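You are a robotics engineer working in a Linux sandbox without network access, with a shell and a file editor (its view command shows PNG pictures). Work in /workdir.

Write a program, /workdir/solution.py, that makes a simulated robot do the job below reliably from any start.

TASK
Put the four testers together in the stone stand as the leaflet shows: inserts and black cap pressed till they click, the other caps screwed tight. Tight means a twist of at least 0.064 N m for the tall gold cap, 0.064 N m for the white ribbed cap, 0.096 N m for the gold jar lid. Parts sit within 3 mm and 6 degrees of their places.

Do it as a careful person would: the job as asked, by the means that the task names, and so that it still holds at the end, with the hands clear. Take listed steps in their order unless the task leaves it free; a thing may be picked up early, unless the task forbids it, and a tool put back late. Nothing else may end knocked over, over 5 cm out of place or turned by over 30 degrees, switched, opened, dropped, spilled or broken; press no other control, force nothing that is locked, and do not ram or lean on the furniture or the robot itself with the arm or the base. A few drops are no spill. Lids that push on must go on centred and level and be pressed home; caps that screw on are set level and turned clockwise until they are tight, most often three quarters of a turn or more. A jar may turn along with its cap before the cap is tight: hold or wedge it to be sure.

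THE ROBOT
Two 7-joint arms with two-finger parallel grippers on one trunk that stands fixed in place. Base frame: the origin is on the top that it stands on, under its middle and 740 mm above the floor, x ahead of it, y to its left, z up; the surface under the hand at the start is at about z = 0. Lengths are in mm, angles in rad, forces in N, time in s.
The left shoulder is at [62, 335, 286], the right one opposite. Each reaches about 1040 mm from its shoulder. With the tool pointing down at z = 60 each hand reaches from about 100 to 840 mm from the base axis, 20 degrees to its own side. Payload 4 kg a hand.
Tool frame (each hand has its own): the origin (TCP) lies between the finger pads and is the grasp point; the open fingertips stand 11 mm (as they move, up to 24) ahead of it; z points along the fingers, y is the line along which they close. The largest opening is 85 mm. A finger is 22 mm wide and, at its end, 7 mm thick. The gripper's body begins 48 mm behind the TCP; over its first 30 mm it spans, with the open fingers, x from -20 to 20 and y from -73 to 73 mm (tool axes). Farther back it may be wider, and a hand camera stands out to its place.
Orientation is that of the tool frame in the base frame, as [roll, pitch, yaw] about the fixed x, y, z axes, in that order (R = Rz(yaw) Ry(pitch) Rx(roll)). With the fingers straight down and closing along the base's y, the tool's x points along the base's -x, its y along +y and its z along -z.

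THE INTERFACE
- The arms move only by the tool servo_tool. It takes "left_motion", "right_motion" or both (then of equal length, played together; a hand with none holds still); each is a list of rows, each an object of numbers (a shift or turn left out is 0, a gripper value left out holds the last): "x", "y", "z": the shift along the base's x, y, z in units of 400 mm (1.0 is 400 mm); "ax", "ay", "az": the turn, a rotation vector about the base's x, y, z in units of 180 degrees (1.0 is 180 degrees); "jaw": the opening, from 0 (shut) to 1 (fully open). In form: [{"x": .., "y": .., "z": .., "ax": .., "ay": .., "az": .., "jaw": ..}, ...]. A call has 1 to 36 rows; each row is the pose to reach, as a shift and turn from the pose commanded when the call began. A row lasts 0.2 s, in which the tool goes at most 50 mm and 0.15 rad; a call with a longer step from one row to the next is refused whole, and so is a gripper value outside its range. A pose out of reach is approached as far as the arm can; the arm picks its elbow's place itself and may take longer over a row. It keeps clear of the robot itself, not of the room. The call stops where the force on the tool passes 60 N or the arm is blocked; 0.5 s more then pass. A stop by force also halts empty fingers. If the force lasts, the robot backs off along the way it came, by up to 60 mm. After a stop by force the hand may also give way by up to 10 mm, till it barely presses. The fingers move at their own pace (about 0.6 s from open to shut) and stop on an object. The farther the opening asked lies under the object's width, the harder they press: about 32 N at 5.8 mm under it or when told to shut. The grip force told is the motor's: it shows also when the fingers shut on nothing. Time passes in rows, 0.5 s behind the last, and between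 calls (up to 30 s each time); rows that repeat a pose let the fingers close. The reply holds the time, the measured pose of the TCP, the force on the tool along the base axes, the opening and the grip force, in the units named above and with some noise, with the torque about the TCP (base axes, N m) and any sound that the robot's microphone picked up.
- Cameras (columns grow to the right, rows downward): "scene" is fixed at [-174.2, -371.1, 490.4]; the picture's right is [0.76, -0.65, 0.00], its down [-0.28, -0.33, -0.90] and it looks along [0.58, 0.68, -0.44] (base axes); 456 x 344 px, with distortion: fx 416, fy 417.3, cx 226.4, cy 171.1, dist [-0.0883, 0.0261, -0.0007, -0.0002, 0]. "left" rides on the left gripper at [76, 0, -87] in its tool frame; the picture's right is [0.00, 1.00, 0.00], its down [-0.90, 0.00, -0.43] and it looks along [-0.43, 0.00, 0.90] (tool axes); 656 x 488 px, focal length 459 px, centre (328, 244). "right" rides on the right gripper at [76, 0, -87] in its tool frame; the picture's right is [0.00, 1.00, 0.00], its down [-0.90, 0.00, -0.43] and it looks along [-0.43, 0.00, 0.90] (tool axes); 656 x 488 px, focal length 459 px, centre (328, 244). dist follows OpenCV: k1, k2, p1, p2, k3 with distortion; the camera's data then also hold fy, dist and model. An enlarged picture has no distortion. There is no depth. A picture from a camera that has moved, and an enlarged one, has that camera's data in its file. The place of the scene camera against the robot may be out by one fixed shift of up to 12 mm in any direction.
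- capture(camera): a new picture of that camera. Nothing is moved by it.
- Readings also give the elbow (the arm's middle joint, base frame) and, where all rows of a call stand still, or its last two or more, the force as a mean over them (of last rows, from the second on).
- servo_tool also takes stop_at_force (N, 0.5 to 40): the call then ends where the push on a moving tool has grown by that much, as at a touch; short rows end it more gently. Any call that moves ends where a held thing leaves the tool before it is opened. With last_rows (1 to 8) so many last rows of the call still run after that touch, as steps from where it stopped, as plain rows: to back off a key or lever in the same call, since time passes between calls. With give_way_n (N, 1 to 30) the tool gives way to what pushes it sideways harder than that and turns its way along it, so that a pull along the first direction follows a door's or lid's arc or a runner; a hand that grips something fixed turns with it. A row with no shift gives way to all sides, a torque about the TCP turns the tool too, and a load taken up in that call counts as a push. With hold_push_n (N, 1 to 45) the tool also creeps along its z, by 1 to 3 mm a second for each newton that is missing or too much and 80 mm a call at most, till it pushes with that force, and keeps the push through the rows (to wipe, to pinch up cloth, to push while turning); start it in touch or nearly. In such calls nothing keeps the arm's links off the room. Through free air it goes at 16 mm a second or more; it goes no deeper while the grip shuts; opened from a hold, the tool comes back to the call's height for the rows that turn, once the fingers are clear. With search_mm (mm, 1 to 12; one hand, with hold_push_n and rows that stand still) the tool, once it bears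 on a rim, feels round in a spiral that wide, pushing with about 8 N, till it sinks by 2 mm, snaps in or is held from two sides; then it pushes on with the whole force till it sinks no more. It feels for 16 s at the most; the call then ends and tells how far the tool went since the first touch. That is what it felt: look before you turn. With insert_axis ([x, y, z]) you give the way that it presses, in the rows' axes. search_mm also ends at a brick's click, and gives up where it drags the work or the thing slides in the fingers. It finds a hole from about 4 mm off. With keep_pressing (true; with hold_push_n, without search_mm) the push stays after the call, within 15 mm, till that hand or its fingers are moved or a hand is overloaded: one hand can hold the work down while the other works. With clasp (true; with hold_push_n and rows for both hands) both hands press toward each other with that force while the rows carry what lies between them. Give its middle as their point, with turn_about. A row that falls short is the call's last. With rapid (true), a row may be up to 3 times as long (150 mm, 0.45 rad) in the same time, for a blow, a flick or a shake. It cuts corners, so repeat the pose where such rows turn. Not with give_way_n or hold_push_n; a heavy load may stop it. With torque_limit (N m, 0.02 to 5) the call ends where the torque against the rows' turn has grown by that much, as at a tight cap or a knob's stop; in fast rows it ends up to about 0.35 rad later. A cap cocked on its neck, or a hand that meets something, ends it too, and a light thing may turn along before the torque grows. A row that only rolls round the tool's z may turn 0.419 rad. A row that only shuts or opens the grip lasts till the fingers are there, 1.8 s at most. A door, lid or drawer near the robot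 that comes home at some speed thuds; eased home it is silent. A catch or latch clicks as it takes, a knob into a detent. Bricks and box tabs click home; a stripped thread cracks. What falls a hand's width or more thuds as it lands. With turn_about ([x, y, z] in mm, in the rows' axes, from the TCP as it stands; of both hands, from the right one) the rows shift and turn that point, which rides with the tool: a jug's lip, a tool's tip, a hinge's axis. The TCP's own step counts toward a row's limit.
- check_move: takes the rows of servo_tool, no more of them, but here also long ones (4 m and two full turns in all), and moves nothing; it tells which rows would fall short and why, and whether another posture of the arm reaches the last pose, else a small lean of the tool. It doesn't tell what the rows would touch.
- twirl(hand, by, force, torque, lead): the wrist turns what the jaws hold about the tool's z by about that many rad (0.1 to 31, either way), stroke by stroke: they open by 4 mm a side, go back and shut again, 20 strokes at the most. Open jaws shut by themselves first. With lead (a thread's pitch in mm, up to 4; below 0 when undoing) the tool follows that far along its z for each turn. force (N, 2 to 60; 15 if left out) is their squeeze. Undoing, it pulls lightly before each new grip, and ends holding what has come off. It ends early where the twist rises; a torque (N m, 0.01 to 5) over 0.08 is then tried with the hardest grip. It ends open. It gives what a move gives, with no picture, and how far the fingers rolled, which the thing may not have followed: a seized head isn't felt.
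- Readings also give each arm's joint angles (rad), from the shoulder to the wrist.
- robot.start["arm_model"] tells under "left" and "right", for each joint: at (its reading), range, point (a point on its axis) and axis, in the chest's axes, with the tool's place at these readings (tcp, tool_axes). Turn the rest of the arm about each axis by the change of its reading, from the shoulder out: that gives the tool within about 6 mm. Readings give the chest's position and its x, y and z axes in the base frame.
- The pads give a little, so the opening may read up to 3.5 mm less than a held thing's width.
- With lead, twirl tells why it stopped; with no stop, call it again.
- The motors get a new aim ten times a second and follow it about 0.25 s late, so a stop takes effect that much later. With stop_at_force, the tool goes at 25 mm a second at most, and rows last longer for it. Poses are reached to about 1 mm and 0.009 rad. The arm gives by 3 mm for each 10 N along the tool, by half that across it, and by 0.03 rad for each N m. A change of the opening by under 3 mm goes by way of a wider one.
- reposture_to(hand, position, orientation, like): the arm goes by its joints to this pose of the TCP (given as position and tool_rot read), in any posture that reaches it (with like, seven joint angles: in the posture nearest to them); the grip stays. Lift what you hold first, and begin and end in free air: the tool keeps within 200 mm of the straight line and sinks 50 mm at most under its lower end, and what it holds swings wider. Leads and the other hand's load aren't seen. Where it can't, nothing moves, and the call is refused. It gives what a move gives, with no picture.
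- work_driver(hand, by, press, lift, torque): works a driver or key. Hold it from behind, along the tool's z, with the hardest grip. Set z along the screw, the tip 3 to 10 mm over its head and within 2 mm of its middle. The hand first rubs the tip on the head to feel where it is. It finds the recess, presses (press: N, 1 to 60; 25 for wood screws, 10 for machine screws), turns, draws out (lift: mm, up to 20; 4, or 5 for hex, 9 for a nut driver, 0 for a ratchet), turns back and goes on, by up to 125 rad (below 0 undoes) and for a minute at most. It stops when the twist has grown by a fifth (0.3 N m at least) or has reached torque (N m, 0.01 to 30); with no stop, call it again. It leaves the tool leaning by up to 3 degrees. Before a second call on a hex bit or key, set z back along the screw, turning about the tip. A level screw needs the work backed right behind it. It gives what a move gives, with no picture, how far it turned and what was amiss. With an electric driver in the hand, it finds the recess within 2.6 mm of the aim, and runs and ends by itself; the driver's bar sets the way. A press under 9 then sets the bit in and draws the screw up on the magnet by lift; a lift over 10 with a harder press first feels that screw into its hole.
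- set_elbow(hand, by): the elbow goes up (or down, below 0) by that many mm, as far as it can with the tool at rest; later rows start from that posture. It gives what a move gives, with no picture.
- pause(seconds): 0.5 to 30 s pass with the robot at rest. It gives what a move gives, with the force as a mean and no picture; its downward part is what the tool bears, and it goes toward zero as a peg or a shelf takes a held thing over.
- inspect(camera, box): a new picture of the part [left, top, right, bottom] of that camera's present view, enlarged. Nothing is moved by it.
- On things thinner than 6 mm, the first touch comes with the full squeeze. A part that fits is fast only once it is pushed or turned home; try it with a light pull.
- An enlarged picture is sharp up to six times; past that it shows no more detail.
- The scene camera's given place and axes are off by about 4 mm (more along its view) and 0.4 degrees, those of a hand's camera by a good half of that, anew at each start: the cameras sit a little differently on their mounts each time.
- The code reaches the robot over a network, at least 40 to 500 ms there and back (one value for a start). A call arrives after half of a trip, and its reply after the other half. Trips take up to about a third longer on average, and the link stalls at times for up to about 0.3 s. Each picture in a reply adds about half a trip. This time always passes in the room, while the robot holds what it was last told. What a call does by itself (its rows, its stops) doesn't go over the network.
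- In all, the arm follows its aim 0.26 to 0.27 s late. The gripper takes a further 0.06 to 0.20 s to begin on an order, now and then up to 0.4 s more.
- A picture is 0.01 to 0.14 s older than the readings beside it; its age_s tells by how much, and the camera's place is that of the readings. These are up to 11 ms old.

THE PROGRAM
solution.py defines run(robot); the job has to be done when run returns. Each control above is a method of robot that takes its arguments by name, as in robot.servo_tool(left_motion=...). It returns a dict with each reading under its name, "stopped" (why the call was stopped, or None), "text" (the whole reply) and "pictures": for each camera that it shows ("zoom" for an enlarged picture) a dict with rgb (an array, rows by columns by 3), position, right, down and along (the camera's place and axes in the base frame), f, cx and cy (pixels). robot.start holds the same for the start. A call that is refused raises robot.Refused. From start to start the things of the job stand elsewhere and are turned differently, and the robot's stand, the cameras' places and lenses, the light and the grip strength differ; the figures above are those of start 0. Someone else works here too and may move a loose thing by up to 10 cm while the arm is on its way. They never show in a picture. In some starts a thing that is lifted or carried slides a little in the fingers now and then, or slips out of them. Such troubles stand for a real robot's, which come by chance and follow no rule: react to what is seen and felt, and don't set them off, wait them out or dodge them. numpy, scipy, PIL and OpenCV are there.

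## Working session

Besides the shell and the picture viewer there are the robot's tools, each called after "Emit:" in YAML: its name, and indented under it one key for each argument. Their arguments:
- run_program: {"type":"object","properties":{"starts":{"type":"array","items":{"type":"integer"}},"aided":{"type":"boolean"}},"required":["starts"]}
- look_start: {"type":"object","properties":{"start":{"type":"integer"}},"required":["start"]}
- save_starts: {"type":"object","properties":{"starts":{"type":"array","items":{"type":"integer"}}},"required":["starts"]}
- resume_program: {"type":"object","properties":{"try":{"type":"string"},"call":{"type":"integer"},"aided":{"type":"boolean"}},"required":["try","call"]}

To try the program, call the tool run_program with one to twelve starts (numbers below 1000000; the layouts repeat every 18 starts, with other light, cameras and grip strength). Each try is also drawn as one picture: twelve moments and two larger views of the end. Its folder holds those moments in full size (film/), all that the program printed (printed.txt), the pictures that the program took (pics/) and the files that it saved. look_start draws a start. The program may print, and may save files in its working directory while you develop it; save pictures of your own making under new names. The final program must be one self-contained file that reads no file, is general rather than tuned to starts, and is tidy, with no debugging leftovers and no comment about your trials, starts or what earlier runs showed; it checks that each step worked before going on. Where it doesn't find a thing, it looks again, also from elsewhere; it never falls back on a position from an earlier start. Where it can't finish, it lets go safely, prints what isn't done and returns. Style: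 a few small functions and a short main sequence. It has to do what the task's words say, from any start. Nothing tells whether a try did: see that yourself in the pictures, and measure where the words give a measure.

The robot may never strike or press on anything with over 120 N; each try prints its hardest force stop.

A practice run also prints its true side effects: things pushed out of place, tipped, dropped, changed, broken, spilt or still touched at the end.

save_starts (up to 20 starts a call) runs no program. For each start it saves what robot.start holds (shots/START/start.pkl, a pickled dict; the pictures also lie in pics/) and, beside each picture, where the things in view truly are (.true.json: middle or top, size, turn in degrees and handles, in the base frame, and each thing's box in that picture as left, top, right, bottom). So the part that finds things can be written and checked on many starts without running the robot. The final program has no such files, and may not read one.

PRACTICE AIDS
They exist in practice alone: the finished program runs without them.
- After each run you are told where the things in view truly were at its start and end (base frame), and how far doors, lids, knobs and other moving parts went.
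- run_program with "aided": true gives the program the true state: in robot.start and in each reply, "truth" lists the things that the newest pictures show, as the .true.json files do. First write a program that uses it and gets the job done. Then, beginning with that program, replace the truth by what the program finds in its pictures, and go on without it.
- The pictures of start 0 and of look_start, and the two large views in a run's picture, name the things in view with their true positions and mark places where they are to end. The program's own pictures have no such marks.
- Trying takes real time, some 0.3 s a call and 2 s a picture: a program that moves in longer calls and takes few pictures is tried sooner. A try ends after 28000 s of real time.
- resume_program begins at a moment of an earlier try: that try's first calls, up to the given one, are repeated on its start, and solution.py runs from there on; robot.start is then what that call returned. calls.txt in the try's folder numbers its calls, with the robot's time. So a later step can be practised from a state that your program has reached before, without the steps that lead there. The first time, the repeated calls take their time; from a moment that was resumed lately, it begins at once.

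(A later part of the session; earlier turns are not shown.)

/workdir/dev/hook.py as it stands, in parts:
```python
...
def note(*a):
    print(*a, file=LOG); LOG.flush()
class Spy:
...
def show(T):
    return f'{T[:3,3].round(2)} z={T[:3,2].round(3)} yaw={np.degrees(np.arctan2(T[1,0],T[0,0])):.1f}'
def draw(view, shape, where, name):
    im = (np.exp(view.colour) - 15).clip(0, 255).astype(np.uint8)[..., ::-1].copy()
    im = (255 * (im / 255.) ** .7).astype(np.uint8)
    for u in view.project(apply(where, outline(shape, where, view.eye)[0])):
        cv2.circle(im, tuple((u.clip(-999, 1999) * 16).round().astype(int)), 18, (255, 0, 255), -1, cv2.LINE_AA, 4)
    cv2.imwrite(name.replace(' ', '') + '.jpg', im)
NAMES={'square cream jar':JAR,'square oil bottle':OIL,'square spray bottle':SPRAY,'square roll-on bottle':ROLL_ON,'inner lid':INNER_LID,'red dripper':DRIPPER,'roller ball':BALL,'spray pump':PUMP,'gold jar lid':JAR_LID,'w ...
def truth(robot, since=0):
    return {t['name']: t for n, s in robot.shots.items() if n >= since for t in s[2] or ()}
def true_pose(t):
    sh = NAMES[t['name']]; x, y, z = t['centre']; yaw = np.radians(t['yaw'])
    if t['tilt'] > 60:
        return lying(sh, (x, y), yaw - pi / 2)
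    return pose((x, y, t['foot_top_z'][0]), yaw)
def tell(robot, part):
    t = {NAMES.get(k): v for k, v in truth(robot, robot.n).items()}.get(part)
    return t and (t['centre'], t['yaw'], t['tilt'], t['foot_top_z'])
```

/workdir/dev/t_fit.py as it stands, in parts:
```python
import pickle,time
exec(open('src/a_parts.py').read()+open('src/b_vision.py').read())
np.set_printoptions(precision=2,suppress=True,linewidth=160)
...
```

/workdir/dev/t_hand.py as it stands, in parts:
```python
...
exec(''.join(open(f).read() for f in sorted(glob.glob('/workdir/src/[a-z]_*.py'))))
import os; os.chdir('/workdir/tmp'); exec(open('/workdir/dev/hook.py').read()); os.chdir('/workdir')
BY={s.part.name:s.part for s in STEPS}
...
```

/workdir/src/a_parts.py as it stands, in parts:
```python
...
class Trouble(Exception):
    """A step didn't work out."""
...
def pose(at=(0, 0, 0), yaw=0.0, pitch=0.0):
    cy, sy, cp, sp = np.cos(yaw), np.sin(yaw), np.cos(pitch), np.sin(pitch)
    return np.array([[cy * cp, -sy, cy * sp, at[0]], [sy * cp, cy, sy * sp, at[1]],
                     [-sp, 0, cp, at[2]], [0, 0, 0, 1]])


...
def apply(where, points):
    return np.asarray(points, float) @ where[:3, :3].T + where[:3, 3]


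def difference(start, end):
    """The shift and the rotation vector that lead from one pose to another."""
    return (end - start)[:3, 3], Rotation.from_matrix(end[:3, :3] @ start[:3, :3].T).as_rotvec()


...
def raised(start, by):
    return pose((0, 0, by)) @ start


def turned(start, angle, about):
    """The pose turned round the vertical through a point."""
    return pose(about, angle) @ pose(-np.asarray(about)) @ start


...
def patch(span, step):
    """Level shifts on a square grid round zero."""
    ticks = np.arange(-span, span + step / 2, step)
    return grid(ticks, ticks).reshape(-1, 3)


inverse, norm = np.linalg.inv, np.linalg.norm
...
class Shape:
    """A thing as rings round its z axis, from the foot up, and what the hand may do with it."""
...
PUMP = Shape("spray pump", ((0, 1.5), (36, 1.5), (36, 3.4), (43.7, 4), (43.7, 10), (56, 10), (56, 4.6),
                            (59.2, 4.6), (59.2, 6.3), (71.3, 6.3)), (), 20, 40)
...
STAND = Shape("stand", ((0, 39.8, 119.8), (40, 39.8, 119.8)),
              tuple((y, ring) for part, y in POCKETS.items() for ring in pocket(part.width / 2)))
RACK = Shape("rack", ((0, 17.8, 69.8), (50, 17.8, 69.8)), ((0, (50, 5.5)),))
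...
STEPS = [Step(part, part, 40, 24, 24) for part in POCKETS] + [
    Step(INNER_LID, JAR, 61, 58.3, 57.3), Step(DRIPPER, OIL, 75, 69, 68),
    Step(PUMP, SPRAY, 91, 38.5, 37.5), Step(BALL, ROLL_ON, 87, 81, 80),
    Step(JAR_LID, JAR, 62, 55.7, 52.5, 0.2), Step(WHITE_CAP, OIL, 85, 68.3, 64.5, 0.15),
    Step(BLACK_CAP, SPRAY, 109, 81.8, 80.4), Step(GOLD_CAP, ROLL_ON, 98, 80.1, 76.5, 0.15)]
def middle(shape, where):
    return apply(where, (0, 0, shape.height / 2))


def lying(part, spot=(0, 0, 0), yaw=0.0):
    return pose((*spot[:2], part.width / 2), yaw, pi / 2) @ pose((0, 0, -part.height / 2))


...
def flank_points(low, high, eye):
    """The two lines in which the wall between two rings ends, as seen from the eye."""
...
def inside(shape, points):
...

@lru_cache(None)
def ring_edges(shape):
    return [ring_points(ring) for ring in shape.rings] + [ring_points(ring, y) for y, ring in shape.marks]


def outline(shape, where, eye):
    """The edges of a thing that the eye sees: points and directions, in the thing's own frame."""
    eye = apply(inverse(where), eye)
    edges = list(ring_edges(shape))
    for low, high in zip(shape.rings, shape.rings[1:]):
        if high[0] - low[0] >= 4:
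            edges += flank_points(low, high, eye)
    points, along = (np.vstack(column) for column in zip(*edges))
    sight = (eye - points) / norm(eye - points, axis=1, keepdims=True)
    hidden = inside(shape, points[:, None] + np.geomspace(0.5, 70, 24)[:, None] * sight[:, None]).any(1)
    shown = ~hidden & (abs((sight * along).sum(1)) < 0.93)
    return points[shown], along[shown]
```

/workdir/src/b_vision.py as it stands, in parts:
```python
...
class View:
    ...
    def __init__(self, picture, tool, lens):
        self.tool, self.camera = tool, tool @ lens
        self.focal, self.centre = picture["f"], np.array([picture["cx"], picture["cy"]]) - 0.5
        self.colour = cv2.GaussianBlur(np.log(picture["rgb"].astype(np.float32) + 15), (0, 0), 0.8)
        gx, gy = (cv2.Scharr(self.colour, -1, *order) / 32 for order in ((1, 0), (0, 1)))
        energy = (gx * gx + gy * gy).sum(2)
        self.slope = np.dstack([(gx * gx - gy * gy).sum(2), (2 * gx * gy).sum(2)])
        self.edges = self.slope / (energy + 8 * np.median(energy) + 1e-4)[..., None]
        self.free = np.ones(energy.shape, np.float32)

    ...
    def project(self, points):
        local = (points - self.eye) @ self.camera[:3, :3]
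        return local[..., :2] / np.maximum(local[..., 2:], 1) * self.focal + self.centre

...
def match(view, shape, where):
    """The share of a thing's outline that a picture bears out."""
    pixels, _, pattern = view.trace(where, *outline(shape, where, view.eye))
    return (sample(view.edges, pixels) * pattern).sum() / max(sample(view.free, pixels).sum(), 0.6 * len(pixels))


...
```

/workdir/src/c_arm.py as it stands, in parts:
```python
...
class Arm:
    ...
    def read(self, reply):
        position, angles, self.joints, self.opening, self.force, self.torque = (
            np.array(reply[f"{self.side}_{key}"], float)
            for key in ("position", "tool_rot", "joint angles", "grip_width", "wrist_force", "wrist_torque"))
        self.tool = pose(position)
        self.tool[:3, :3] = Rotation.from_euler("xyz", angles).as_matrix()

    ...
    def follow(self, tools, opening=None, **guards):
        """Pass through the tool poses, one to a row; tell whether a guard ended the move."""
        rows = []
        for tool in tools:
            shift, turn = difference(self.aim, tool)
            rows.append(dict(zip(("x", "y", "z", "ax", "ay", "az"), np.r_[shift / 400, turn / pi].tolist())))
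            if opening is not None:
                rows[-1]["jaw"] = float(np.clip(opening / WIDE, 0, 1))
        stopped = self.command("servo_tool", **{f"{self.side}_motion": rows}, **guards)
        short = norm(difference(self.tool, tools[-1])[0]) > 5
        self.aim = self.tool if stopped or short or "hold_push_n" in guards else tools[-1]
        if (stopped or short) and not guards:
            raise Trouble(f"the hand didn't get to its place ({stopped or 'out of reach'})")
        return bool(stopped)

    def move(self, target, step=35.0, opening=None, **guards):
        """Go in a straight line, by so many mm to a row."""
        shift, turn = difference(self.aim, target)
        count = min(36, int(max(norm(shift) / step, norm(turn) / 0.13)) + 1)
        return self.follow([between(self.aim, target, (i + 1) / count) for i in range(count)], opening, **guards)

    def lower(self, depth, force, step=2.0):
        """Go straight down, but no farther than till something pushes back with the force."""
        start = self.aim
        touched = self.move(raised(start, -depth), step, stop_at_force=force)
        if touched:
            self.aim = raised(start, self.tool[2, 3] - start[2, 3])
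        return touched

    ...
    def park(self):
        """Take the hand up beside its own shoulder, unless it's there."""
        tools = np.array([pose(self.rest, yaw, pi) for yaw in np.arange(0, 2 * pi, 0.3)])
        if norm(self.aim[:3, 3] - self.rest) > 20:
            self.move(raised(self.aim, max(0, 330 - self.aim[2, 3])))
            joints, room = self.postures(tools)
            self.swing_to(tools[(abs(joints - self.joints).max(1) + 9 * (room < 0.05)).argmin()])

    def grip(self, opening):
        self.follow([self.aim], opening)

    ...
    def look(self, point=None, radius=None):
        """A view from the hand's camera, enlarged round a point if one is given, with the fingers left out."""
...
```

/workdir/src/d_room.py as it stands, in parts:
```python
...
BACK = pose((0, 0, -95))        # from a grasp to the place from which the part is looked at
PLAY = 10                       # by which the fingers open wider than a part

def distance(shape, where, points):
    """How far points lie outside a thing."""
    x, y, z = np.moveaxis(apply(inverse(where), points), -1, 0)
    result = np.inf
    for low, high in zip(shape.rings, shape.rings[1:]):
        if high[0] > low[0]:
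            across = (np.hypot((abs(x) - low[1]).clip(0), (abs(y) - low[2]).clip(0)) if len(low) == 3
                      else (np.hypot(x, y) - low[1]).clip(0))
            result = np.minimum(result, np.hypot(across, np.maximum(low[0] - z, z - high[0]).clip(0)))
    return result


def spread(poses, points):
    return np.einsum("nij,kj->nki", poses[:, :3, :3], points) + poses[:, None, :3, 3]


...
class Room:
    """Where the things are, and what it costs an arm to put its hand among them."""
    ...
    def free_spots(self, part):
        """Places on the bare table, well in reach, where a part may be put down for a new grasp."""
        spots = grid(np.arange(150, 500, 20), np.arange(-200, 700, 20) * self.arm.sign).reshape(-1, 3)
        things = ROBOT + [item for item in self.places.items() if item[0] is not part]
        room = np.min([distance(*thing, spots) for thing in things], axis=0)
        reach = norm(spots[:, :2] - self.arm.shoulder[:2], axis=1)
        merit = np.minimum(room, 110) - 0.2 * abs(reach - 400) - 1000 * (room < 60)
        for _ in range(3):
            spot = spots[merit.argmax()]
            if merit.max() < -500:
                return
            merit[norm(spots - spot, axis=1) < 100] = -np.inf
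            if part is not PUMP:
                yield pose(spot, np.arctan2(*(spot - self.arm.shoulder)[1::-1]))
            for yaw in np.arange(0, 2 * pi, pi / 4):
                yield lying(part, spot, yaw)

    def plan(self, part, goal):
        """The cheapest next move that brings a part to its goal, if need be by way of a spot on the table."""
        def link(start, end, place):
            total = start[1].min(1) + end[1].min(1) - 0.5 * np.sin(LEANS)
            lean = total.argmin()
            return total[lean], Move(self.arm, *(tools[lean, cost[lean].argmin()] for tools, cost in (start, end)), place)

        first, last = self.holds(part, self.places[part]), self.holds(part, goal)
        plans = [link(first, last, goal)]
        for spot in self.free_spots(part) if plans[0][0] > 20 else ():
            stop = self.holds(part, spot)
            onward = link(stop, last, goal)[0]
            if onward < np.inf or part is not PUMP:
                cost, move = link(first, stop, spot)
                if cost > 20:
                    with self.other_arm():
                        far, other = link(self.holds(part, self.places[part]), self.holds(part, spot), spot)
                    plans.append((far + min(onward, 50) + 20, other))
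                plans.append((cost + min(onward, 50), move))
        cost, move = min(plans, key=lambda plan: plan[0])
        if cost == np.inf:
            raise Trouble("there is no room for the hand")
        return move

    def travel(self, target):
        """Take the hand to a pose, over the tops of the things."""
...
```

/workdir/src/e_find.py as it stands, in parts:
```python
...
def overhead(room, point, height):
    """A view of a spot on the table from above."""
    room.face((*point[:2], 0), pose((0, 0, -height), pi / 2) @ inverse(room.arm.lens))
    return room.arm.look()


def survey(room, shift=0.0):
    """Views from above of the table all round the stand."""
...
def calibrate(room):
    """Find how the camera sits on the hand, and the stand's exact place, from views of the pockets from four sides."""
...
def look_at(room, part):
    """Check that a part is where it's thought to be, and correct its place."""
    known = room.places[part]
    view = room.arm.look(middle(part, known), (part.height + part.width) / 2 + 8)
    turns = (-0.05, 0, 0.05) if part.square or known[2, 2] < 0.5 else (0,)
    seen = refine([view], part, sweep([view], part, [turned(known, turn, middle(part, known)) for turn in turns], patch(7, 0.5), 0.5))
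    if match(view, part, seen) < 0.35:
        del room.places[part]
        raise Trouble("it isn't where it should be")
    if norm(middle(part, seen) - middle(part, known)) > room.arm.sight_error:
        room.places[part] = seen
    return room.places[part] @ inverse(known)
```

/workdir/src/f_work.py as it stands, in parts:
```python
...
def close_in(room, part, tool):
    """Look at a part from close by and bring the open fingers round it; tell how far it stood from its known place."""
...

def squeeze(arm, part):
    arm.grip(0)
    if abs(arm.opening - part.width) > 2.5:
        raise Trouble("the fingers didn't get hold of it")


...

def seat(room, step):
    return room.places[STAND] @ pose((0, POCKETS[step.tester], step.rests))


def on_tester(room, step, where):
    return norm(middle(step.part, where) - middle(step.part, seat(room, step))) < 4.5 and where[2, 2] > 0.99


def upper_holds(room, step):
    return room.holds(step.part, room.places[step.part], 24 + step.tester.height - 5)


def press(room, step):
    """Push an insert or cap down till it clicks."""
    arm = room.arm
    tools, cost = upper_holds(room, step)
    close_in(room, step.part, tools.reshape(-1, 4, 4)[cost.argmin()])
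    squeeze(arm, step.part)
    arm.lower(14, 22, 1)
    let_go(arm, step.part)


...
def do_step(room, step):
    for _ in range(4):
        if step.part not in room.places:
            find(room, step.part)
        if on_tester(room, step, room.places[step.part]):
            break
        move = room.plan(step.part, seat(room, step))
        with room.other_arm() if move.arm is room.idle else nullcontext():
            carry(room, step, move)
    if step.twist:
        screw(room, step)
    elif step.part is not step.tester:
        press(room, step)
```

```bash
cd /workdir; python3 - <<'E'
p='src/a_parts.py'; s=open(p).read()
old=s[s.index('def outline('):]
new='''def outline(shape, where, eye, things):
    """The edges of a thing that the eye sees past the other things: points and directions, in its own frame."""
    eye = apply(inverse(where), eye)
    edges = list(ring_edges(shape))
    for low, high in zip(shape.rings, shape.rings[1:]):
        if high[0] - low[0] >= 4:
            edges += flank_points(low, high, eye)
    points, along = (np.vstack(column) for column in zip(*edges))
    sight = (eye - points) / norm(eye - points, axis=1, keepdims=True)
    rays = points[:, None] + np.geomspace(0.5, 70, 24)[:, None] * sight[:, None]
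    shown = ~inside(shape, rays).any(1) & (abs((sight * along).sum(1)) < 0.93)
    for other, there in things.items():
        if other is not shape and distance(other, there, where[:3, 3]) < 40:
            shown &= ~inside(other, apply(inverse(there) @ where, rays)).any(1)
    return points[shown], along[shown]


'''
s=s.replace(old,new)
d=open('src/d_room.py').read()
dist=d[d.index('def distance('):d.index('def spread(')]
d=d.replace(dist,''); open('src/d_room.py','w').write(d)
s=s.replace('@lru_cache(None)\ndef ring_edges',dist+'@lru_cache(None)\ndef ring_edges')
open(p,'w').write(s)

p='src/b_vision.py'; s=open(p).read()
s=s.replace('outline(shape, where, view.eye)','outline(shape, where, view.eye, view.things)')
s=s.replace("self.tool, self.camera = tool, tool @ lens","self.tool, self.camera, self.things = tool, tool @ lens, {}")
s=s.replace("0.6 * len(pixels))","0.6 * len(pixels), 20)")
s+='''def likeness(before, after, shape, where):
    """How well the edges of a held thing agree in two pictures, leaving out those that a slide runs along."""
    area = np.zeros_like(before.free)
    pixels = before.project(apply(where, outline(shape, where, before.eye, {})[0]))
    cv2.fillConvexPoly(area, cv2.convexHull(pixels.astype(np.int32)), 1)
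    a, b = (area * (norm(view.edges, axis=2) - view.edges[..., 0]) for view in (before, after))
    a, b = (area * (edges - cv2.GaussianBlur(edges, (0, 0), 5)) for edges in (a, b))
    return (a * b).sum() / np.sqrt((a * a).sum() * (b * b).sum() + 1e-9)


'''
open(p,'w').write(s)

p='src/c_arm.py'; s=open(p).read()
old=s[s.index("        short = norm(difference"):s.index("    def move(")]
new='''        self.aim = self.tool if stopped or "hold_push_n" in guards else tools[-1]
        if stopped and not guards:
            raise Trouble(f"the hand was stopped: {stopped}")
        return bool(stopped)

'''
s=s.replace(old,new); open(p,'w').write(s)

p='src/d_room.py'; s=open(p).read()
old=s[s.index("            if part is not PUMP:\n                yield pose(spot"):s.index("    def plan(")]
s=s.replace(old,"            yield spot\n\n")
s=s.replace('''        for spot in self.free_spots(part) if plans[0][0] > 20 else ():
''','''        stops = [where for spot in self.free_spots(part) for where in
                 [pose(spot)] * (part is not PUMP) + [lying(part, spot, yaw) for yaw in np.arange(8) * pi / 4]]
        for spot in stops if plans[0][0] > 20 else ():
''')
open(p,'w').write(s)

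p='src/e_find.py'; s=open(p).read()
s=s.replace('''    view = room.arm.look(middle(part, known), (part.height + part.width) / 2 + 8)
''','''    view = room.arm.look(middle(part, known), (part.height + part.width) / 2 + 8)
    view.things = room.places
''')
s=s.replace('''        del room.places[part]
''','')
open(p,'w').write(s)

p='src/f_work.py'; s=open(p).read()
old=s[s.index("def squeeze("):s.index("def seat(")]
new='''def holding(arm, part):
    return abs(arm.opening - part.width) < 2.8


def squeeze(arm, part):
    arm.grip(0)
    if not holding(arm, part):
        raise Trouble("the fingers didn't get hold of it")


def let_go(arm, part):
    arm.grip(part.width + PLAY)
    arm.move(arm.aim @ BACK, 25)


def look_in_hand(arm, part, held):
    return arm.look(middle(part, arm.tool @ held), (part.height + part.width) / 2 + 8)


def insert(arm, step, held, place):
    """Lower a part onto its tester, and feel for the way in if it stops short."""
    arm.move(raised(place, step.meets - step.rests + 5) @ inverse(held), 4)
    if not arm.lower(step.meets - step.home + 16, 6, 3):
        raise Trouble("it met nothing")
    if (arm.tool @ held)[2, 3] > step.rests + 2:
        arm.follow([arm.aim] * 3, hold_push_n=9, search_mm=4, insert_axis=[0, 0, -1])
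    if not step.home - 5 < (arm.tool @ held)[2, 3] < step.rests + 2.5:
        raise Trouble("it didn't go in")


def put_back(room, part, held, origin):
    """Set a part down on the table again, turned as it was when it was picked up."""
    arm, floor = room.arm, min(distance(part, origin, origin[:3, 3] * (1, 1, 0) + patch(40, 2)))
    centre = middle(part, origin) * (1, 1, 0)
    places = np.array([origin] * int(floor < 1) + [
        pose(spot, yaw) @ pose(-centre - (0, 0, floor)) @ origin
        for spot in room.free_spots(part) for yaw in np.arange(8) * pi / 4])
    place = places[room.cost(places @ inverse(held), part.width + PLAY, (part,)).argmin() * (floor >= 1)]
    arm.move(raised(arm.aim, 60), 10)
    room.travel(raised(place, 15) @ inverse(held))
    arm.lower(30, 4, 3)
    room.places[part] = place
    let_go(arm, part)


def carry(room, step, move):
    """Pick a part up and set it down, on its tester or at a spot on the table."""
    arm, part = room.arm, step.part
    place = move.put @ inverse(move.pick) @ room.places[part]
    place[:3, 3], final = move.place[:3, 3], on_tester(room, step, move.place)
    close_in(room, part, move.pick)
    squeeze(arm, part)
    origin = room.places[part]
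    held = inverse(arm.tool) @ origin
    held[1, 3] -= apply(held, (0, 0, part.hold))[1]
    before = look_in_hand(arm, part, held)
    try:
        arm.move(raised(arm.aim, 60), 10)
        room.travel(raised(place, 25 + final * (step.meets - step.rests)) @ inverse(held))
        if slid(before, look_in_hand(arm, part, held), part, held):
            raise Trouble("it slid in the fingers")
        if final:
            insert(arm, step, held, place)
        else:
            arm.lower(35, 3, 3)
    except Trouble:
        room.places[part] = arm.tool @ held
        if holding(arm, part):
            put_back(room, part, held, origin)
        raise
    room.places[part] = place
    let_go(arm, part)
    look_at(room, part)


'''
s=s.replace(old,new)
s=s.replace("    arm.lower(14, 22, 1)\n","    arm.lower(20, 22, 1)\n")
s=s.replace('''    elif step.part is not step.tester:
        press(room, step)''','''    elif step.part is not step.tester and room.arm.clicks == step_clicks[0]:
        press(room, step)''')
open(p,'w').write(s)

p='dev/hook.py'; s=open(p).read()
s=s.replace("outline(shape, where, view.eye)","outline(shape, where, view.eye, view.things)")
open(p,'w').write(s)
E
cat > dev/exp3.py <<'E'
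step_clicks=[0]
def find(room, part):
    robot = room.arm.robot; n = robot.n; survey(room); TAGS.update({k: ('resurvey', room.arm.lens, part.name) for k in robot.shots if k > n})
    t = {NAMES.get(k): v for k, v in truth(robot, n).items()}.get(part); note('REFOUND', t)
    if t is None: raise Trouble('not found')
    if t['tilt'] > 10 and part is not PUMP: raise Trouble('lying')
    room.places[part] = true_pose(t)
_look_at = look_at
TAGS = {}
def look_at(room, part):
    known = room.places[part]; robot = room.arm.robot
    try: return _look_at(room, part)
    finally:
        w = room.places.get(part); TAGS[robot.n] = ('look', part.name, known, room.arm.lens, room.arm.side, {k.name: v for k, v in room.places.items()})
        note('LOOK', part.name, middle(part, known), None if w is None else middle(part, w) - middle(part, known), tell(robot, part))
_lih = look_in_hand
def look_in_hand(arm, part, held):
    v = _lih(arm, part, held); TAGS[arm.robot.n] = ('hand', part.name, held, arm.lens, arm.side)
    v.truth = tell(arm.robot, part); return v
def slid(before, after, part, held):
    t = after.truth; d = t and (t[0] - middle(part, after.tool @ held)) @ after.tool[:3, :3]
    tilt = t and t[2] - np.degrees(np.arccos((after.tool @ held)[2, 2].clip(-1, 1)))
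    note('HAND', part.name, f'like={likeness(before, after, part, before.tool @ held):.2f}', d, tilt, t)
    return bool(t) and (norm(d) > 2.2 or abs(tilt) > 3.5)
def probe(room, step, n):
    arm, cap = room.arm, step.part
    tools, cost = upper_holds(room, step)
    tool = tools.reshape(-1, 4, 4)[cost.argmin()]
    close_in(room, cap, tool); squeeze(arm, cap); axis = room.places[cap][:3, 3]; start = arm.aim
    for a in np.cumsum([0] + [0.02] * 8 + [0.06] * n):
        try: arm.follow([turned(start, -a, axis)] * 5)
        except Trouble as e: note('PROBE', e); break
        note('PROBE', cap.name, round(a, 2), round(-difference(start, arm.tool)[1][2], 3), arm.torque, tell(arm.robot, cap))
    let_go(arm, cap); look_at(room, cap)
def main(robot):
    room = Room(robot); arm = room.arm; P = room.places
    overhead(room, (300, 330), 620); TAGS[robot.n] = ('high',)
    t = truth(robot)['red dripper']; P[STAND] = pose((t['centre'][0] - 125, t['centre'][1] + 13, 0)); P[RACK] = P[STAND] @ pose((125, 35, 0))
    P[Shape('leaf',((0,2,210),(330,2,210)))]=P[STAND]@pose((261,0,0),0,.64)
    P[Shape('cup',((0,24,26),(100,24,26)))]=P[STAND]@pose((-10,-310,0))
    P[Shape('far',((0,300,300),(180,300,300)))]=P[STAND]@pose((0,-650,0))
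    P[Shape('near',((0,300,100),(50,300,100)))]=P[STAND]@pose((0,430,0))
    n = robot.n; survey(room); TAGS.update({k: ('survey',) for k in robot.shots if k > n})
    P.update({NAMES[k]: true_pose(t) for k, t in truth(robot, n).items() if k in NAMES})
    n = robot.n; note('CAL', calibrate(room), show(P[STAND])); TAGS.update({k: ('cal', arm.lens, P[STAND]) for k in robot.shots if k > n})
    failed = set()
    for step in STEPS:
        if step.tester in failed: continue
        step_clicks[0] = arm.clicks
        for attempt in range(3):
            note('STEP', step.part.name, robot.last['t'])
            try:
                do_step(room, step); note('DONE', step.part.name, arm.clicks - step_clicks[0]); break
            except Trouble as e:
                note('TROUBLE', step.part.name, e); print('TROUBLE', step.part.name, e)
                for a in (arm, room.idle):
                    if a.aim[2, 3] < 200:
                        try: a.grip(step.part.width + PLAY); a.move(raised(a.aim, 80))
                        except Trouble as e: note('again', e)
                P.pop(step.part, None)
                if str(e) in ('lying', 'not found'): failed.add(step.tester); break
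        else: failed.add(step.tester)
    if int(abs(robot.start['left_wrist_force'][0]) * 10) % 3 == 0:
        for step in STEPS:
            if step.twist and step.tester not in failed:
                try: probe(room, step, 10)
                except Trouble as e: note('PROBE', e)
    arm.park()
def run(robot):
    spy = Spy(robot)
    try: main(spy)
    finally: pickle.dump((spy.shots, TAGS), open('shots.pkl', 'wb'))
E
python3 dev/build.py hook exp3; python3 -m pyflakes solution.py 2>/dev/null | head
```

```text
(no output)
```

Emit:
run_program:
  starts: [22,23,24,25,26,27]
  aided: true

```text
start 22: the program ran to its end; ended at 984 s after 559 calls; force stops 0; side effects: none; picture: runs/012_start22/film.png
truly, at the start (base frame, mm): square roll-on bottle middle [317.0, 369.0, 32.0], turned 91.0 degrees; square spray bottle middle [155.0, 267.0, 34.0], turned 21.0 degrees; square oil bottle middle [227.0, 417.0, 26.0], turned -158.0 degrees; square cream jar middle [371.0, 335.0, 19.0], turned 70.0 degrees; roller ball middle [401.0, 263.0, 54.0], turned -90.0 degrees; tall gold cap middle [362.0, 44.0, 15.0], turned 175.0 degrees; spray pump middle [162.0, 166.0, 10.0], turned 89.0 degrees; black spray cap middle [433.0, 83.0, 16.0], turned -34.0 degrees; red dripper middle [401.0, 167.0, 53.0], turned -90.0 degrees; white ribbed cap middle [431.0, 32.0, 14.0], turned -150.0 degrees; inner lid middle [490.0, 68.0, 7.0], turned 78.0 degrees; gold jar lid middle [244.0, -28.0, 11.0], turned -60.0 degrees; teal t-shirt middle [445.0, 654.0, 18.0]; yellow basket middle [436.0, 655.0, 23.0], turned 90.0 degrees; brush cup middle [266.0, -130.0, 50.0], turned -85.0 degrees; stone tester stand middle [276.0, 180.0, 20.0], turned -90.0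 degrees
truly, at the end (base frame, mm): square roll-on bottle middle [276.0, 268.0, 56.0], turned -2.0 degrees; square spray bottle middle [276.0, 212.0, 58.0], turned -1.0 degrees; square oil bottle middle [276.0, 156.0, 50.0], turned 90.0 degrees; square cream jar middle [276.0, 100.0, 43.0], turned -91.0 degrees; tall gold cap middle [276.0, 268.0, 91.0], turned -63.0 degrees; black spray cap middle [276.0, 212.0, 96.0], turned -45.0 degrees; white ribbed cap middle [431.0, 32.0, 14.0], turned -150.0 degrees; gold jar lid middle [276.0, 100.0, 63.0], turned 59.0 degrees; right post wall middle [278.0, -335.0, 90.0], turned -90.0 degrees; left post wall middle [278.0, -298.0, 90.0], turned -90.0 degrees
TROUBLE spray bottle it slid in the fingers
TROUBLE red dripper the arm didn't get to its place (stopped (left hand): the held thing left the tool; the commanded pose is now the measured one)
TROUBLE red dripper lying
TROUBLE tall gold cap it slid in the fingers
TROUBLE tall gold cap it slid in the fingers

start 23: the program ran to its end; ended at 767 s after 381 calls; force stops 0; side effects: none; picture: runs/012_start23/film.png
truly, at the start (base frame, mm): square roll-on bottle middle [131.0, 280.0, 32.0], turned -28.0 degrees; square spray bottle middle [431.0, 294.0, 34.0], turned 48.0 degrees; square oil bottle middle [306.0, 330.0, 26.0], turned 176.0 degrees; square cream jar middle [189.0, 228.0, 19.0], turned 96.0 degrees; roller ball middle [401.0, 213.0, 54.0], turned -90.0 degrees; tall gold cap middle [192.0, 338.0, 15.0], turned -62.0 degrees; spray pump middle [157.0, 156.0, 10.0], turned -140.0 degrees; black spray cap middle [367.0, -99.0, 16.0], turned -156.0 degrees; red dripper middle [401.0, 117.0, 53.0], turned -90.0 degrees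; white ribbed cap middle [358.0, -27.0, 14.0], turned -142.0 degrees; gold jar lid middle [356.0, 73.0, 11.0], turned -89.0 degrees; stone tester stand middle [276.0, 130.0, 20.0], turned -90.0 degrees; teal t-shirt middle [445.0, 604.0, 18.0]; yellow basket middle [436.0, 605.0, 23.0], turned 90.0 degrees; tester leaflet middle [629.0, 170.0, 133.0], turned -94.0 degrees; brush cup middle [266.0, -180.0, 50.0], turned -85.0 degrees
truly, at the end (base frame, mm): square roll-on bottle middle [276.0, 218.0, 56.0], turned -88.0 degrees; square spray bottle middle [276.0, 162.0, 58.0], turned -90.0 degrees; square oil bottle middle [276.0, 106.0, 50.0], turned 92.0 degrees; square cream jar middle [276.0, 50.0, 43.0], turned 91.0 degrees; roller ball middle [276.0, 218.0, 91.0], turned -13.0 degrees; tall gold cap middle [276.0, 218.0, 91.0], turned 32.0 degrees; black spray cap middle [276.0, 162.0, 97.0], turned 45.0 degrees; red dripper middle [276.0, 106.0, 78.0], turned 137.0 degrees; white ribbed cap middle [276.0, 106.0, 78.0], turned 19.0 degrees; gold jar lid middle [276.0, 50.0, 63.0], turned 77.0 degrees; right post wall middle [278.0, -385.0, 90.0], turned -90.0 degrees; left post wall middle [278.0, -349.0, 90.0], turned -90.0 degrees; sloping side wall middle [278.0, -304.0, 52.0], turned -90.0 degrees

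start 24: the program ran to its end; ended at 803 s after 482 calls; force stops 0; side effects: none; picture: runs/012_start24/film.png
truly, at the start (base frame, mm): square roll-on bottle middle [357.0, 302.0, 32.0], turned 146.0 degrees; square spray bottle middle [195.0, 104.0, 34.0], turned -72.0 degrees; square oil bottle middle [309.0, 285.0, 26.0], turned 98.0 degrees; square cream jar middle [439.0, 283.0, 19.0], turned 66.0 degrees; roller ball middle [401.0, 213.0, 54.0], turned -90.0 degrees; tall gold cap middle [346.0, -97.0, 15.0], turned 58.0 degrees; spray pump middle [197.0, 373.0, 10.0], turned -128.0 degrees; black spray cap middle [501.0, 181.0, 16.0], turned 120.0 degrees; red dripper middle [401.0, 117.0, 53.0], turned -90.0 degrees; white ribbed cap middle [417.0, 68.0, 14.0], turned 8.0 degrees; inner lid middle [359.0, 38.0, 7.0], turned -106.0 degrees; gold jar lid middle [221.0, -54.0, 11.0], turned -112.0 degrees; teal t-shirt middle [445.0, 604.0, 18.0]; yellow basket middle [436.0, 605.0, 23.0], turned 90.0 degrees; stone tester stand middle [276.0, 130.0, 20.0], turned -90.0 degrees; folded teal t-shirt middle [181.0, 590.0, 31.0], turned -89.0 degrees
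truly, at the end (base frame, mm): square roll-on bottle middle [276.0, 218.0, 56.0], turned 93.0 degrees; square spray bottle middle [276.0, 163.0, 58.0], turned 180.0 degrees; square oil bottle middle [276.0, 106.0, 50.0], turned 92.0 degrees; square cream jar middle [276.0, 50.0, 43.0], turned -179.0 degrees; roller ball middle [276.0, 218.0, 91.0], turned -12.0 degrees; tall gold cap middle [276.0, 218.0, 91.0], turned 138.0 degrees; spray pump middle [198.0, 375.0, 9.0], turned -126.0 degrees; black spray cap middle [501.0, 181.0, 16.0], turned 120.0 degrees; white ribbed cap middle [276.0, 106.0, 78.0], turned -175.0 degrees; inner lid middle [276.0, 50.0, 64.0], turned 150.0 degrees; gold jar lid middle [276.0, 50.0, 63.0], turned -164.0 degrees; right post wall middle [278.0, -385.0, 90.0], turned -90.0 degrees; left post wall middle [278.0, -348.0, 90.0], turned -90.0 degrees; sloping side wall middle [278.0, -304.0, 52.0], turned -90.0 degrees
TROUBLE oil bottle it slid in the fingers
TROUBLE spray pump it slid in the fingers
TROUBLE spray pump it slid in the fingers
TROUBLE spray pump it slid in the fingers

start 25: the program ran to its end; ended at 907 s after 447 calls; force stops 0; side effects: none; picture: runs/012_start25/film.png
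truly, at the start (base frame, mm): square roll-on bottle middle [413.0, 430.0, 32.0], turned -5.0 degrees; square spray bottle middle [176.0, 370.0, 34.0], turned -7.0 degrees; square oil bottle middle [347.0, 216.0, 26.0], turned 90.0 degrees; square cream jar middle [306.0, 349.0, 19.0], turned 173.0 degrees; roller ball middle [401.0, 263.0, 54.0], turned -90.0 degrees; tall gold cap middle [505.0, 227.0, 15.0], turned -50.0 degrees; spray pump middle [457.0, -72.0, 10.0], turned 137.0 degrees; black spray cap middle [355.0, 74.0, 16.0], turned -101.0 degrees; red dripper middle [401.0, 167.0, 53.0], turned -90.0 degrees; white ribbed cap middle [345.0, 261.0, 14.0], turned -9.0 degrees; inner lid middle [411.0, 34.0, 7.0], turned 92.0 degrees; gold jar lid middle [182.0, 63.0, 11.0], turned 79.0 degrees; tester leaflet middle [649.0, 242.0, 133.0], turned -90.0 degrees; stone tester stand middle [276.0, 180.0, 20.0], turned -90.0 degrees; brush cup middle [266.0, -130.0, 50.0], turned -85.0 degrees; teal t-shirt middle [445.0, 654.0, 18.0]
truly, at the end (base frame, mm): square roll-on bottle middle [276.0, 268.0, 56.0], turned -90.0 degrees; square spray bottle middle [276.0, 212.0, 58.0], turned -90.0 degrees; square oil bottle middle [276.0, 156.0, 50.0], turned 2.0 degrees; square cream jar middle [276.0, 100.0, 43.0], turned 91.0 degrees; tall gold cap middle [276.0, 268.0, 91.0], turned -150.0 degrees; spray pump middle [276.0, 212.0, 73.0], turned 2.0 degrees; black spray cap middle [276.0, 212.0, 96.0], turned 165.0 degrees; red dripper middle [276.0, 156.0, 78.0], turned 92.0 degrees; white ribbed cap middle [276.0, 156.0, 78.0], turned 80.0 degrees; gold jar lid middle [276.0, 100.0, 63.0], turned -87.0 degrees; right post wall middle [278.0, -335.0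, 90.0], turned -90.0 degrees; left post wall middle [278.0, -299.0, 90.0], turned -90.0 degrees
TROUBLE roll-on bottle it slid in the fingers
TROUBLE roller ball it slid in the fingers

start 26: the program ran to its end; ended at 874 s after 505 calls; force stops 0; side effects: none; picture: runs/012_start26/film.png
truly, at the start (base frame, mm): square roll-on bottle middle [460.0, 388.0, 32.0], turned 96.0 degrees; square spray bottle middle [191.0, 120.0, 34.0], turned 27.0 degrees; square oil bottle middle [56.0, 426.0, 26.0], turned -107.0 degrees; square cream jar middle [252.0, 448.0, 19.0], turned 68.0 degrees; roller ball middle [401.0, 313.0, 54.0], turned -90.0 degrees; tall gold cap middle [468.0, 441.0, 15.0], turned 95.0 degrees; spray pump middle [418.0, 136.0, 10.0], turned 156.0 degrees; black spray cap middle [481.0, 312.0, 16.0], turned 178.0 degrees; red dripper middle [401.0, 217.0, 53.0], turned -90.0 degrees; white ribbed cap middle [202.0, 388.0, 14.0], turned -19.0 degrees; inner lid middle [506.0, 243.0, 7.0], turned 148.0 degrees; gold jar lid middle [441.0, 8.0, 11.0], turned 134.0 degrees; brush cup middle [266.0, -80.0, 50.0], turned -85.0 degrees; pocket divider middle [446.0, -160.0, 42.0], turned 90.0 degrees; pocket front middle [401.0, -160.0, 32.0], turned 90.0 degrees; sloping side wall middle [278.0, -162.0, 52.0], turned -90.0 degrees
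truly, at the end (base frame, mm): square roll-on bottle middle [276.0, 318.0, 56.0], turned -3.0 degrees; square spray bottle middle [276.0, 262.0, 58.0], turned -90.0 degrees; square oil bottle middle [276.0, 206.0, 50.0], turned 88.0 degrees; square cream jar middle [276.0, 150.0, 43.0], turned -1.0 degrees; tall gold cap middle [276.0, 318.0, 91.0], turned -62.0 degrees; spray pump middle [276.0, 262.0, 73.0], turned 12.0 degrees; black spray cap middle [276.0, 262.0, 96.0], turned 60.0 degrees; white ribbed cap middle [276.0, 206.0, 78.0], turned 28.0 degrees; gold jar lid middle [276.0, 150.0, 63.0], turned -135.0 degrees; right post wall middle [278.0, -285.0, 90.0], turned -90.0 degrees
TROUBLE gold jar lid the fingers didn't get hold of it

start 27: the program ran to its end; ended at 791 s after 472 calls; force stops 0; side effects: none; picture: runs/012_start27/film.png
truly, at the start (base frame, mm): square roll-on bottle middle [463.0, 392.0, 32.0], turned -64.0 degrees; square spray bottle middle [266.0, 455.0, 34.0], turned -114.0 degrees; square oil bottle middle [195.0, 451.0, 26.0], turned -135.0 degrees; square cream jar middle [374.0, 409.0, 19.0], turned 70.0 degrees; roller ball middle [401.0, 313.0, 54.0], turned -90.0 degrees; tall gold cap middle [455.0, 251.0, 15.0], turned -168.0 degrees; spray pump middle [396.0, 148.0, 10.0], turned 74.0 degrees; black spray cap middle [489.0, 196.0, 16.0], turned -83.0 degrees; red dripper middle [401.0, 217.0, 53.0], turned -90.0 degrees; white ribbed cap middle [92.0, 109.0, 14.0], turned 29.0 degrees; inner lid middle [188.0, 186.0, 7.0], turned 20.0 degrees; gold jar lid middle [366.0, 16.0, 11.0], turned -180.0 degrees; brush cup middle [266.0, -80.0, 50.0], turned -85.0 degrees; pocket divider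 middle [446.0, -160.0, 42.0], turned 90.0 degrees; pocket front middle [401.0, -160.0, 32.0], turned 90.0 degrees; sloping side wall middle [278.0, -162.0, 52.0], turned -90.0 degrees
truly, at the end (base frame, mm): square roll-on bottle middle [276.0, 318.0, 56.0], turned -92.0 degrees; square spray bottle middle [276.0, 262.0, 58.0], turned 90.0 degrees; square oil bottle middle [276.0, 206.0, 50.0], turned 91.0 degrees; square cream jar middle [276.0, 150.0, 43.0], turned 90.0 degrees; roller ball middle [276.0, 318.0, 91.0], turned -91.0 degrees; tall gold cap middle [276.0, 318.0, 91.0], turned 74.0 degrees; spray pump middle [276.0, 262.0, 73.0], turned -16.0 degrees; black spray cap middle [276.0, 262.0, 96.0], turned -105.0 degrees; red dripper middle [276.0, 206.0, 78.0], turned -29.0 degrees; white ribbed cap middle [276.0, 206.0, 78.0], turned -164.0 degrees; gold jar lid middle [276.0, 150.0, 63.0], turned 30.0 degrees; right post wall middle [278.0, -285.0, 90.0], turned -90.0 degrees
TROUBLE oil bottle it slid in the fingers
TROUBLE spray bottle it slid in the fingers
```

```bash
cd /workdir/runs; for s in 22 23 24 25 26 27; do echo == $s; grep "^HAND" 012_start$s/log.txt | cut -c1-75; done; grep -h "^PROBE" 012_*/log.txt | cut -c1-150 | head -60
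```

```text
== 22
HAND cream jar like=0.50 [-0.15 -0.33 -0.2 ] -0.18249523954278468 ([274.0, 
HAND oil bottle like=0.54 [ 0.62 -0.24  0.24] -0.0002150543794448932 ([276.
HAND spray bottle like=-0.01 [ 7.49  0.78 12.69] 0.7589624627286827 ([276.0
HAND spray bottle like=0.46 [ 0.15  0.24 -0.95] -0.19582774498221484 ([276.
HAND roll-on bottle like=0.54 [-0.2  -0.01 -0.36] -0.11041496079885947 ([27
HAND inner lid like=0.47 [-1.05  0.39 -0.05] -0.12814835959263432 ([275.0, 
HAND red dripper like=-0.10 [-0.85 -0.5   2.7 ] 2.8622862073016906 ([276.0,
HAND spray pump like=0.47 [ 0.13 -0.11  0.21] 0.07548634507121221 ([410.0, 
HAND spray pump like=0.39 [0.35 0.38 0.05] -0.1322821307262657 ([276.0, 211
HAND spray pump like=0.38 [ 1.3  -0.44 -0.21] -0.12699989978564175 ([276.0,
HAND roller ball like=0.34 [-0.71 -0.02 -1.36] 2.8854399651898537 ([276.0, 
HAND gold jar lid like=0.47 [-0.12  0.19 -0.1 ] -0.2466154814075643 ([276.0
HAND black cap like=0.31 [-1.41  0.5   0.6 ] -0.18960434731092185 ([276.0, 
HAND tall gold cap like=0.02 [-0.38  0.6  -2.27] -0.12790239286535712 ([276
HAND tall gold cap like=0.19 [ 0.1  -0.28 -2.53] -0.16131575659376307 ([276
HAND tall gold cap like=0.58 [-0.4   0.73  0.26] -0.056674775363226605 ([27
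== 23
HAND cream jar like=0.47 [ 0.3   0.05 -1.25] -0.07738457378109108 ([277.0, 
HAND oil bottle like=0.54 [ 0.42 -0.13 -0.86] -0.18945489045010358 ([276.0,
HAND spray bottle like=0.50 [ 1.27 -0.06  0.22] -0.23612132741292288 ([276.
HAND roll-on bottle like=0.52 [-0.1   0.33 -0.24] -0.4010939728988896 ([275
HAND inner lid like=0.45 [-0.38  0.06 -1.12] 0.7392541662508869 ([275.0, 50
HAND red dripper like=0.25 [-1.12  0.38  0.7 ] -0.12809875832481843 ([275.0
HAND spray pump like=0.41 [-1.12 -0.26 -0.42] -0.0001267153392632281 ([430.
HAND spray pump like=0.44 [ 0.89 -0.55  0.56] -0.2321073728658917 ([275.0, 
HAND roller ball like=0.24 [0.24 0.   0.05] -0.16971555276331965 ([276.0, 2
HAND gold jar lid like=0.48 [-0.59 -0.21 -0.32] -0.13646068128232122 ([275.
HAND white ribbed cap like=0.30 [-0.96  0.29 -0.07] -0.20521864344441934 ([
HAND black cap like=0.34 [ 0.38 -0.35 -0.4 ] -0.16197157036904727 ([276.0, 
HAND tall gold cap like=0.47 [-0.83 -0.45  0.01] -0.28631680523722314 ([276
== 24
HAND cream jar like=0.55 [-0.14 -0.41 -0.8 ] -0.11510167759506772 ([276.0, 
HAND oil bottle like=0.02 [ 1.24 -0.49  2.76] 0.8854633641422922 ([276.0, 1
HAND oil bottle like=0.54 [-0.05 -0.17  0.28] -0.25563098550765273 ([276.0,
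HAND spray bottle like=0.07 [0.38 0.42 1.76] 1.94347231474928 ([275.0, 163.
HAND roll-on bottle like=0.55 [ 1.39 -0.42 -0.1 ] -0.41876889563498076 ([27
HAND inner lid like=0.18 [-0.02  0.11  0.95] 0.8718600926855773 ([276.0, 50
HAND red dripper like=0.41 [ 0.43 -0.09 -0.3 ] 0.8379358876005673 ([276.0, 
HAND spray pump like=0.42 [-1.5   0.01  1.92] 0.11470564487849799 ([429.0, 
HAND spray pump like=0.43 [-2.37 -0.4   2.04] 0.11490207372976613 ([428.0, 
HAND spray pump like=0.42 [-3.29 -0.51  2.31] 0.11522268005700198 ([427.0, 
HAND roller ball like=0.26 [ 0.06 -0.21 -0.85] -0.05728956358179422 ([275.0
HAND gold jar lid like=0.55 [-0.53 -0.42 -0.9 ] -0.2066921263643701 ([276.0
HAND white ribbed cap like=0.55 [-0.64 -0.08  0.49] -0.08065840990985913 ([
HAND tall gold cap like=0.52 [-0.81  0.43  0.42] -0.057383440873714234 ([27
== 25
HAND cream jar like=0.69 [-0.16 -0.26 -0.27] -0.1589801564220421 ([276.0, 1
HAND oil bottle like=0.41 [ 0.48 -0.01 -0.67] -0.2441164846870707 ([275.0, 
HAND spray bottle like=0.53 [ 0.63  0.51 -1.4 ] -0.10424770976133531 ([274.
HAND roll-on bottle like=0.05 [ 2.28 -0.26  2.47] -0.0001078698319053991 ([
HAND roll-on bottle like=0.57 [-0.39  0.58  0.22] -0.12389245795156775 ([27
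HAND inner lid like=0.38 [ 0.48  0.04 -0.75] 0.8854667455488623 ([276.0, 10
HAND red dripper like=0.40 [ 0.15 -0.46 -0.6 ] 0.8854011793588009 ([277.0, 
HAND spray pump like=0.48 [0.42 0.43 0.06] 0.7789509690525704 ([276.0, 212.
HAND roller ball like=0.29 [ 0.03  0.49 -0.67] 4.886559424663051 ([276.0, 2
HAND roller ball like=0.38 [-0.15 -0.12 -0.42] -0.23604766774529776 ([274.0
HAND gold jar lid like=0.56 [-0.41  0.34 -0.75] -0.057348928655586794 ([276
HAND white ribbed cap like=0.29 [ 0.03 -0.36 -0.91] -0.16125593843472152 ([
HAND black cap like=0.48 [ 0.71 -0.41 -0.61] -0.16902998725016558 ([276.0, 
HAND tall gold cap like=0.53 [ 0.45  0.48 -0.77] -0.13279913149418837 ([275
== 26
HAND cream jar like=0.63 [ 0.25  0.32 -0.94] -0.16135186251999328 ([276.0, 
HAND oil bottle like=0.58 [ 0.91 -0.29 -0.25] -0.11453503269132409 ([276.0,
HAND spray bottle like=0.54 [ 1.9  -0.11 -0.45] -0.0004221381894971668 ([27
HAND roll-on bottle like=0.58 [ 1.64 -0.14 -0.53] -0.11454216711493843 ([27
HAND inner lid like=0.48 [ 0.05 -0.11 -0.45] 0.8748002793640803 ([276.0, 15
HAND red dripper like=0.28 [ 0.24 -0.48  0.6 ] -0.2562236350992968 ([276.0,
HAND spray pump like=0.53 [ 0.34  0.25 -0.33] -0.11423417206633246 ([330.0,
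HAND spray pump like=0.42 [0.47 0.13 0.27] -0.13246458150846566 ([276.0, 26
HAND roller ball like=0.33 [-0.61 -0.04  0.04] -3.054553456666312e-05 ([274
HAND gold jar lid like=0.65 [ 0.72 -0.33 -0.  ] -0.11461768624063767 ([277.
HAND white ribbed cap like=0.51 [ 0.89  0.07 -0.09] -0.07727347812383849 ([
HAND black cap like=0.53 [ 0.82  0.08 -0.52] -0.12716587811968869 ([275.0, 
HAND tall gold cap like=0.47 [-0.26  0.27  0.03] -0.17189116740239938 ([275
== 27
HAND cream jar like=0.67 [-0.46  0.19  0.  ] -0.058308189520012314 ([275.0,
HAND oil bottle like=0.04 [2.58 0.66 3.22] 1.872897510877041 ([276.0, 205.0
HAND oil bottle like=0.50 [ 0.03  0.21 -0.22] -0.17550117545393656 ([276.0,
HAND spray bottle like=0.01 [2.32 0.2  6.41] 4.9998778297941655 ([275.0, 26
HAND spray bottle like=0.49 [ 0.3  -0.22  0.03] -0.2481597341889386 ([276.0
HAND roll-on bottle like=0.58 [-0.01  0.27  0.1 ] -0.2844807528483098 ([275
HAND inner lid like=0.05 [ 1.22 -0.09  0.54] 0.7184520035741556 ([277.0, 15
HAND red dripper like=0.36 [-0.13 -0.51  0.1 ] 1.8718787621800328 ([274.0, 
HAND spray pump like=0.54 [-0.91 -0.03 -0.1 ] -0.1715736904501881 ([430.0, 
HAND spray pump like=0.03 [ 1.03 -0.44  0.12] 1.8093450402026028 ([275.0, 2
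HAND roller ball like=0.36 [-0.79 -0.33  0.16] -2.452278098427758e-05 ([275
HAND gold jar lid like=0.63 [ 0.12 -0.06 -0.22] -0.11337731642284878 ([277.
HAND white ribbed cap like=0.52 [ 0.98 -0.46 -0.13] -0.24201952373768812 ([
HAND black cap like=0.48 [ 0.17 -0.27 -0.02] -0.2558261975119644 ([275.0, 2
HAND tall gold cap like=0.56 [-0.48  0.65  0.37] -0.17958247558984475 ([276
PROBE gold jar lid 0.0 0.001 [0.   0.04 0.  ] None
PROBE gold jar lid 0.02 0.017 [ 0.04 -0.02  0.02] None
PROBE gold jar lid 0.04 0.04 [-0.01  0.02  0.05] None
PROBE gold jar lid 0.06 0.052 [0.02 0.01 0.2 ] None
PROBE gold jar lid 0.08 0.069 [-0.02  0.03  0.35] None
PROBE gold jar lid 0.1 0.075 [0.   0.01 0.8 ] None
PROBE gold jar lid 0.12 0.095 [ 0.03 -0.02  0.77] None
PROBE gold jar lid 0.14 0.122 [0.01 0.01 0.67] None
PROBE gold jar lid 0.16 0.14 [-0.01  0.04  0.64] None
PROBE gold jar lid 0.22 0.206 [-0.06  0.06  0.54] None
PROBE gold jar lid 0.28 0.269 [0.   0.01 0.43] None
PROBE gold jar lid 0.34 0.334 [0.   0.07 0.37] None
PROBE gold jar lid 0.4 0.395 [0.   0.08 0.25] None
PROBE gold jar lid 0.46 0.456 [-0.01  0.11  0.18] None
PROBE gold jar lid 0.52 0.514 [-0.01  0.19  0.22] None
PROBE gold jar lid 0.58 0.564 [0.01 0.04 0.71] None
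PROBE gold jar lid 0.64 0.62 [0.   0.1  0.73] None
PROBE gold jar lid 0.7 0.679 [0.01 0.08 0.63] None
PROBE gold jar lid 0.76 0.747 [0.05 0.13 0.52] None
PROBE tall gold cap 0.0 0.002 [-0.05  0.    0.03] None
PROBE tall gold cap 0.02 0.017 [ 0.05  0.   -0.02] None
PROBE tall gold cap 0.04 0.04 [-0.02 -0.03  0.02] None
PROBE tall gold cap 0.06 0.057 [-0.01 -0.04  0.  ] None
PROBE tall gold cap 0.08 0.076 [-0.14 -0.01 -0.01] None
PROBE tall gold cap 0.1 0.096 [-0.04 -0.02  0.04] None
PROBE tall gold cap 0.12 0.115 [-0.02  0.02  0.18] None
PROBE tall gold cap 0.14 0.136 [-0.03  0.01  0.16] None
PROBE tall gold cap 0.16 0.161 [-0.02  0.05  0.13] None
PROBE tall gold cap 0.22 0.22 [-0.01  0.05  0.08] None
PROBE tall gold cap 0.28 0.274 [0.03 0.02 0.09] None
PROBE tall gold cap 0.34 0.327 [0.07 0.1  0.24] None
PROBE tall gold cap 0.4 0.393 [-0.02  0.14  0.33] None
PROBE tall gold cap 0.46 0.452 [0.01 0.12 0.34] None
PROBE tall gold cap 0.52 0.513 [0.08 0.15 0.28] None
PROBE tall gold cap 0.58 0.579 [0.11 0.13 0.21] None
PROBE tall gold cap 0.64 0.636 [0.08 0.18 0.2 ] None
PROBE tall gold cap 0.7 0.699 [0.09 0.15 0.15] None
PROBE tall gold cap 0.76 0.76 [0.06 0.18 0.07] None
PROBE gold jar lid 0.0 -0.001 [-0.02  0.02  0.03] None
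PROBE gold jar lid 0.02 0.016 [ 0.   -0.01 -0.02] None
PROBE gold jar lid 0.04 0.038 [0.04 0.   0.01] None
PROBE gold jar lid 0.06 0.056 [0.02 0.07 0.19] None
PROBE gold jar lid 0.08 0.075 [0.01 0.14 0.16] None
PROBE gold jar lid 0.1 0.095 [0.03 0.11 0.25] None
PROBE gold jar lid 0.12 0.101 [0.   0.03 0.65] None
PROBE gold jar lid 0.14 0.121 [0.   0.01 0.57] None
PROBE gold jar lid 0.16 0.14 [0.01 0.02 0.53] None
PROBE gold jar lid 0.22 0.206 [-0.01  0.08  0.49] None
PROBE gold jar lid 0.28 0.267 [0.01 0.05 0.42] None
PROBE gold jar lid 0.34 0.327 [0.03 0.08 0.34] None
PROBE gold jar lid 0.4 0.389 [ 0.03 -0.03  0.23] None
PROBE gold jar lid 0.46 0.458 [0.   0.03 0.1 ] None
PROBE gold jar lid 0.52 0.516 [0.04 0.06 0.29] None
PROBE gold jar lid 0.58 0.557 [-0.02  0.07  0.68] None
PROBE gold jar lid 0.64 0.625 [-0.01  0.06  0.5 ] None
PROBE gold jar lid 0.7 0.687 [0.01 0.05 0.52] None
PROBE gold jar lid 0.76 0.751 [0.04 0.08 0.44] None
PROBE white ribbed cap 0.0 0.001 [-0.04 -0.05  0.  ] None
PROBE white ribbed cap 0.02 0.018 [-0.02  0.04 -0.04] None
PROBE white ribbed cap 0.04 0.036 [-0.01  0.   -0.01] None
```

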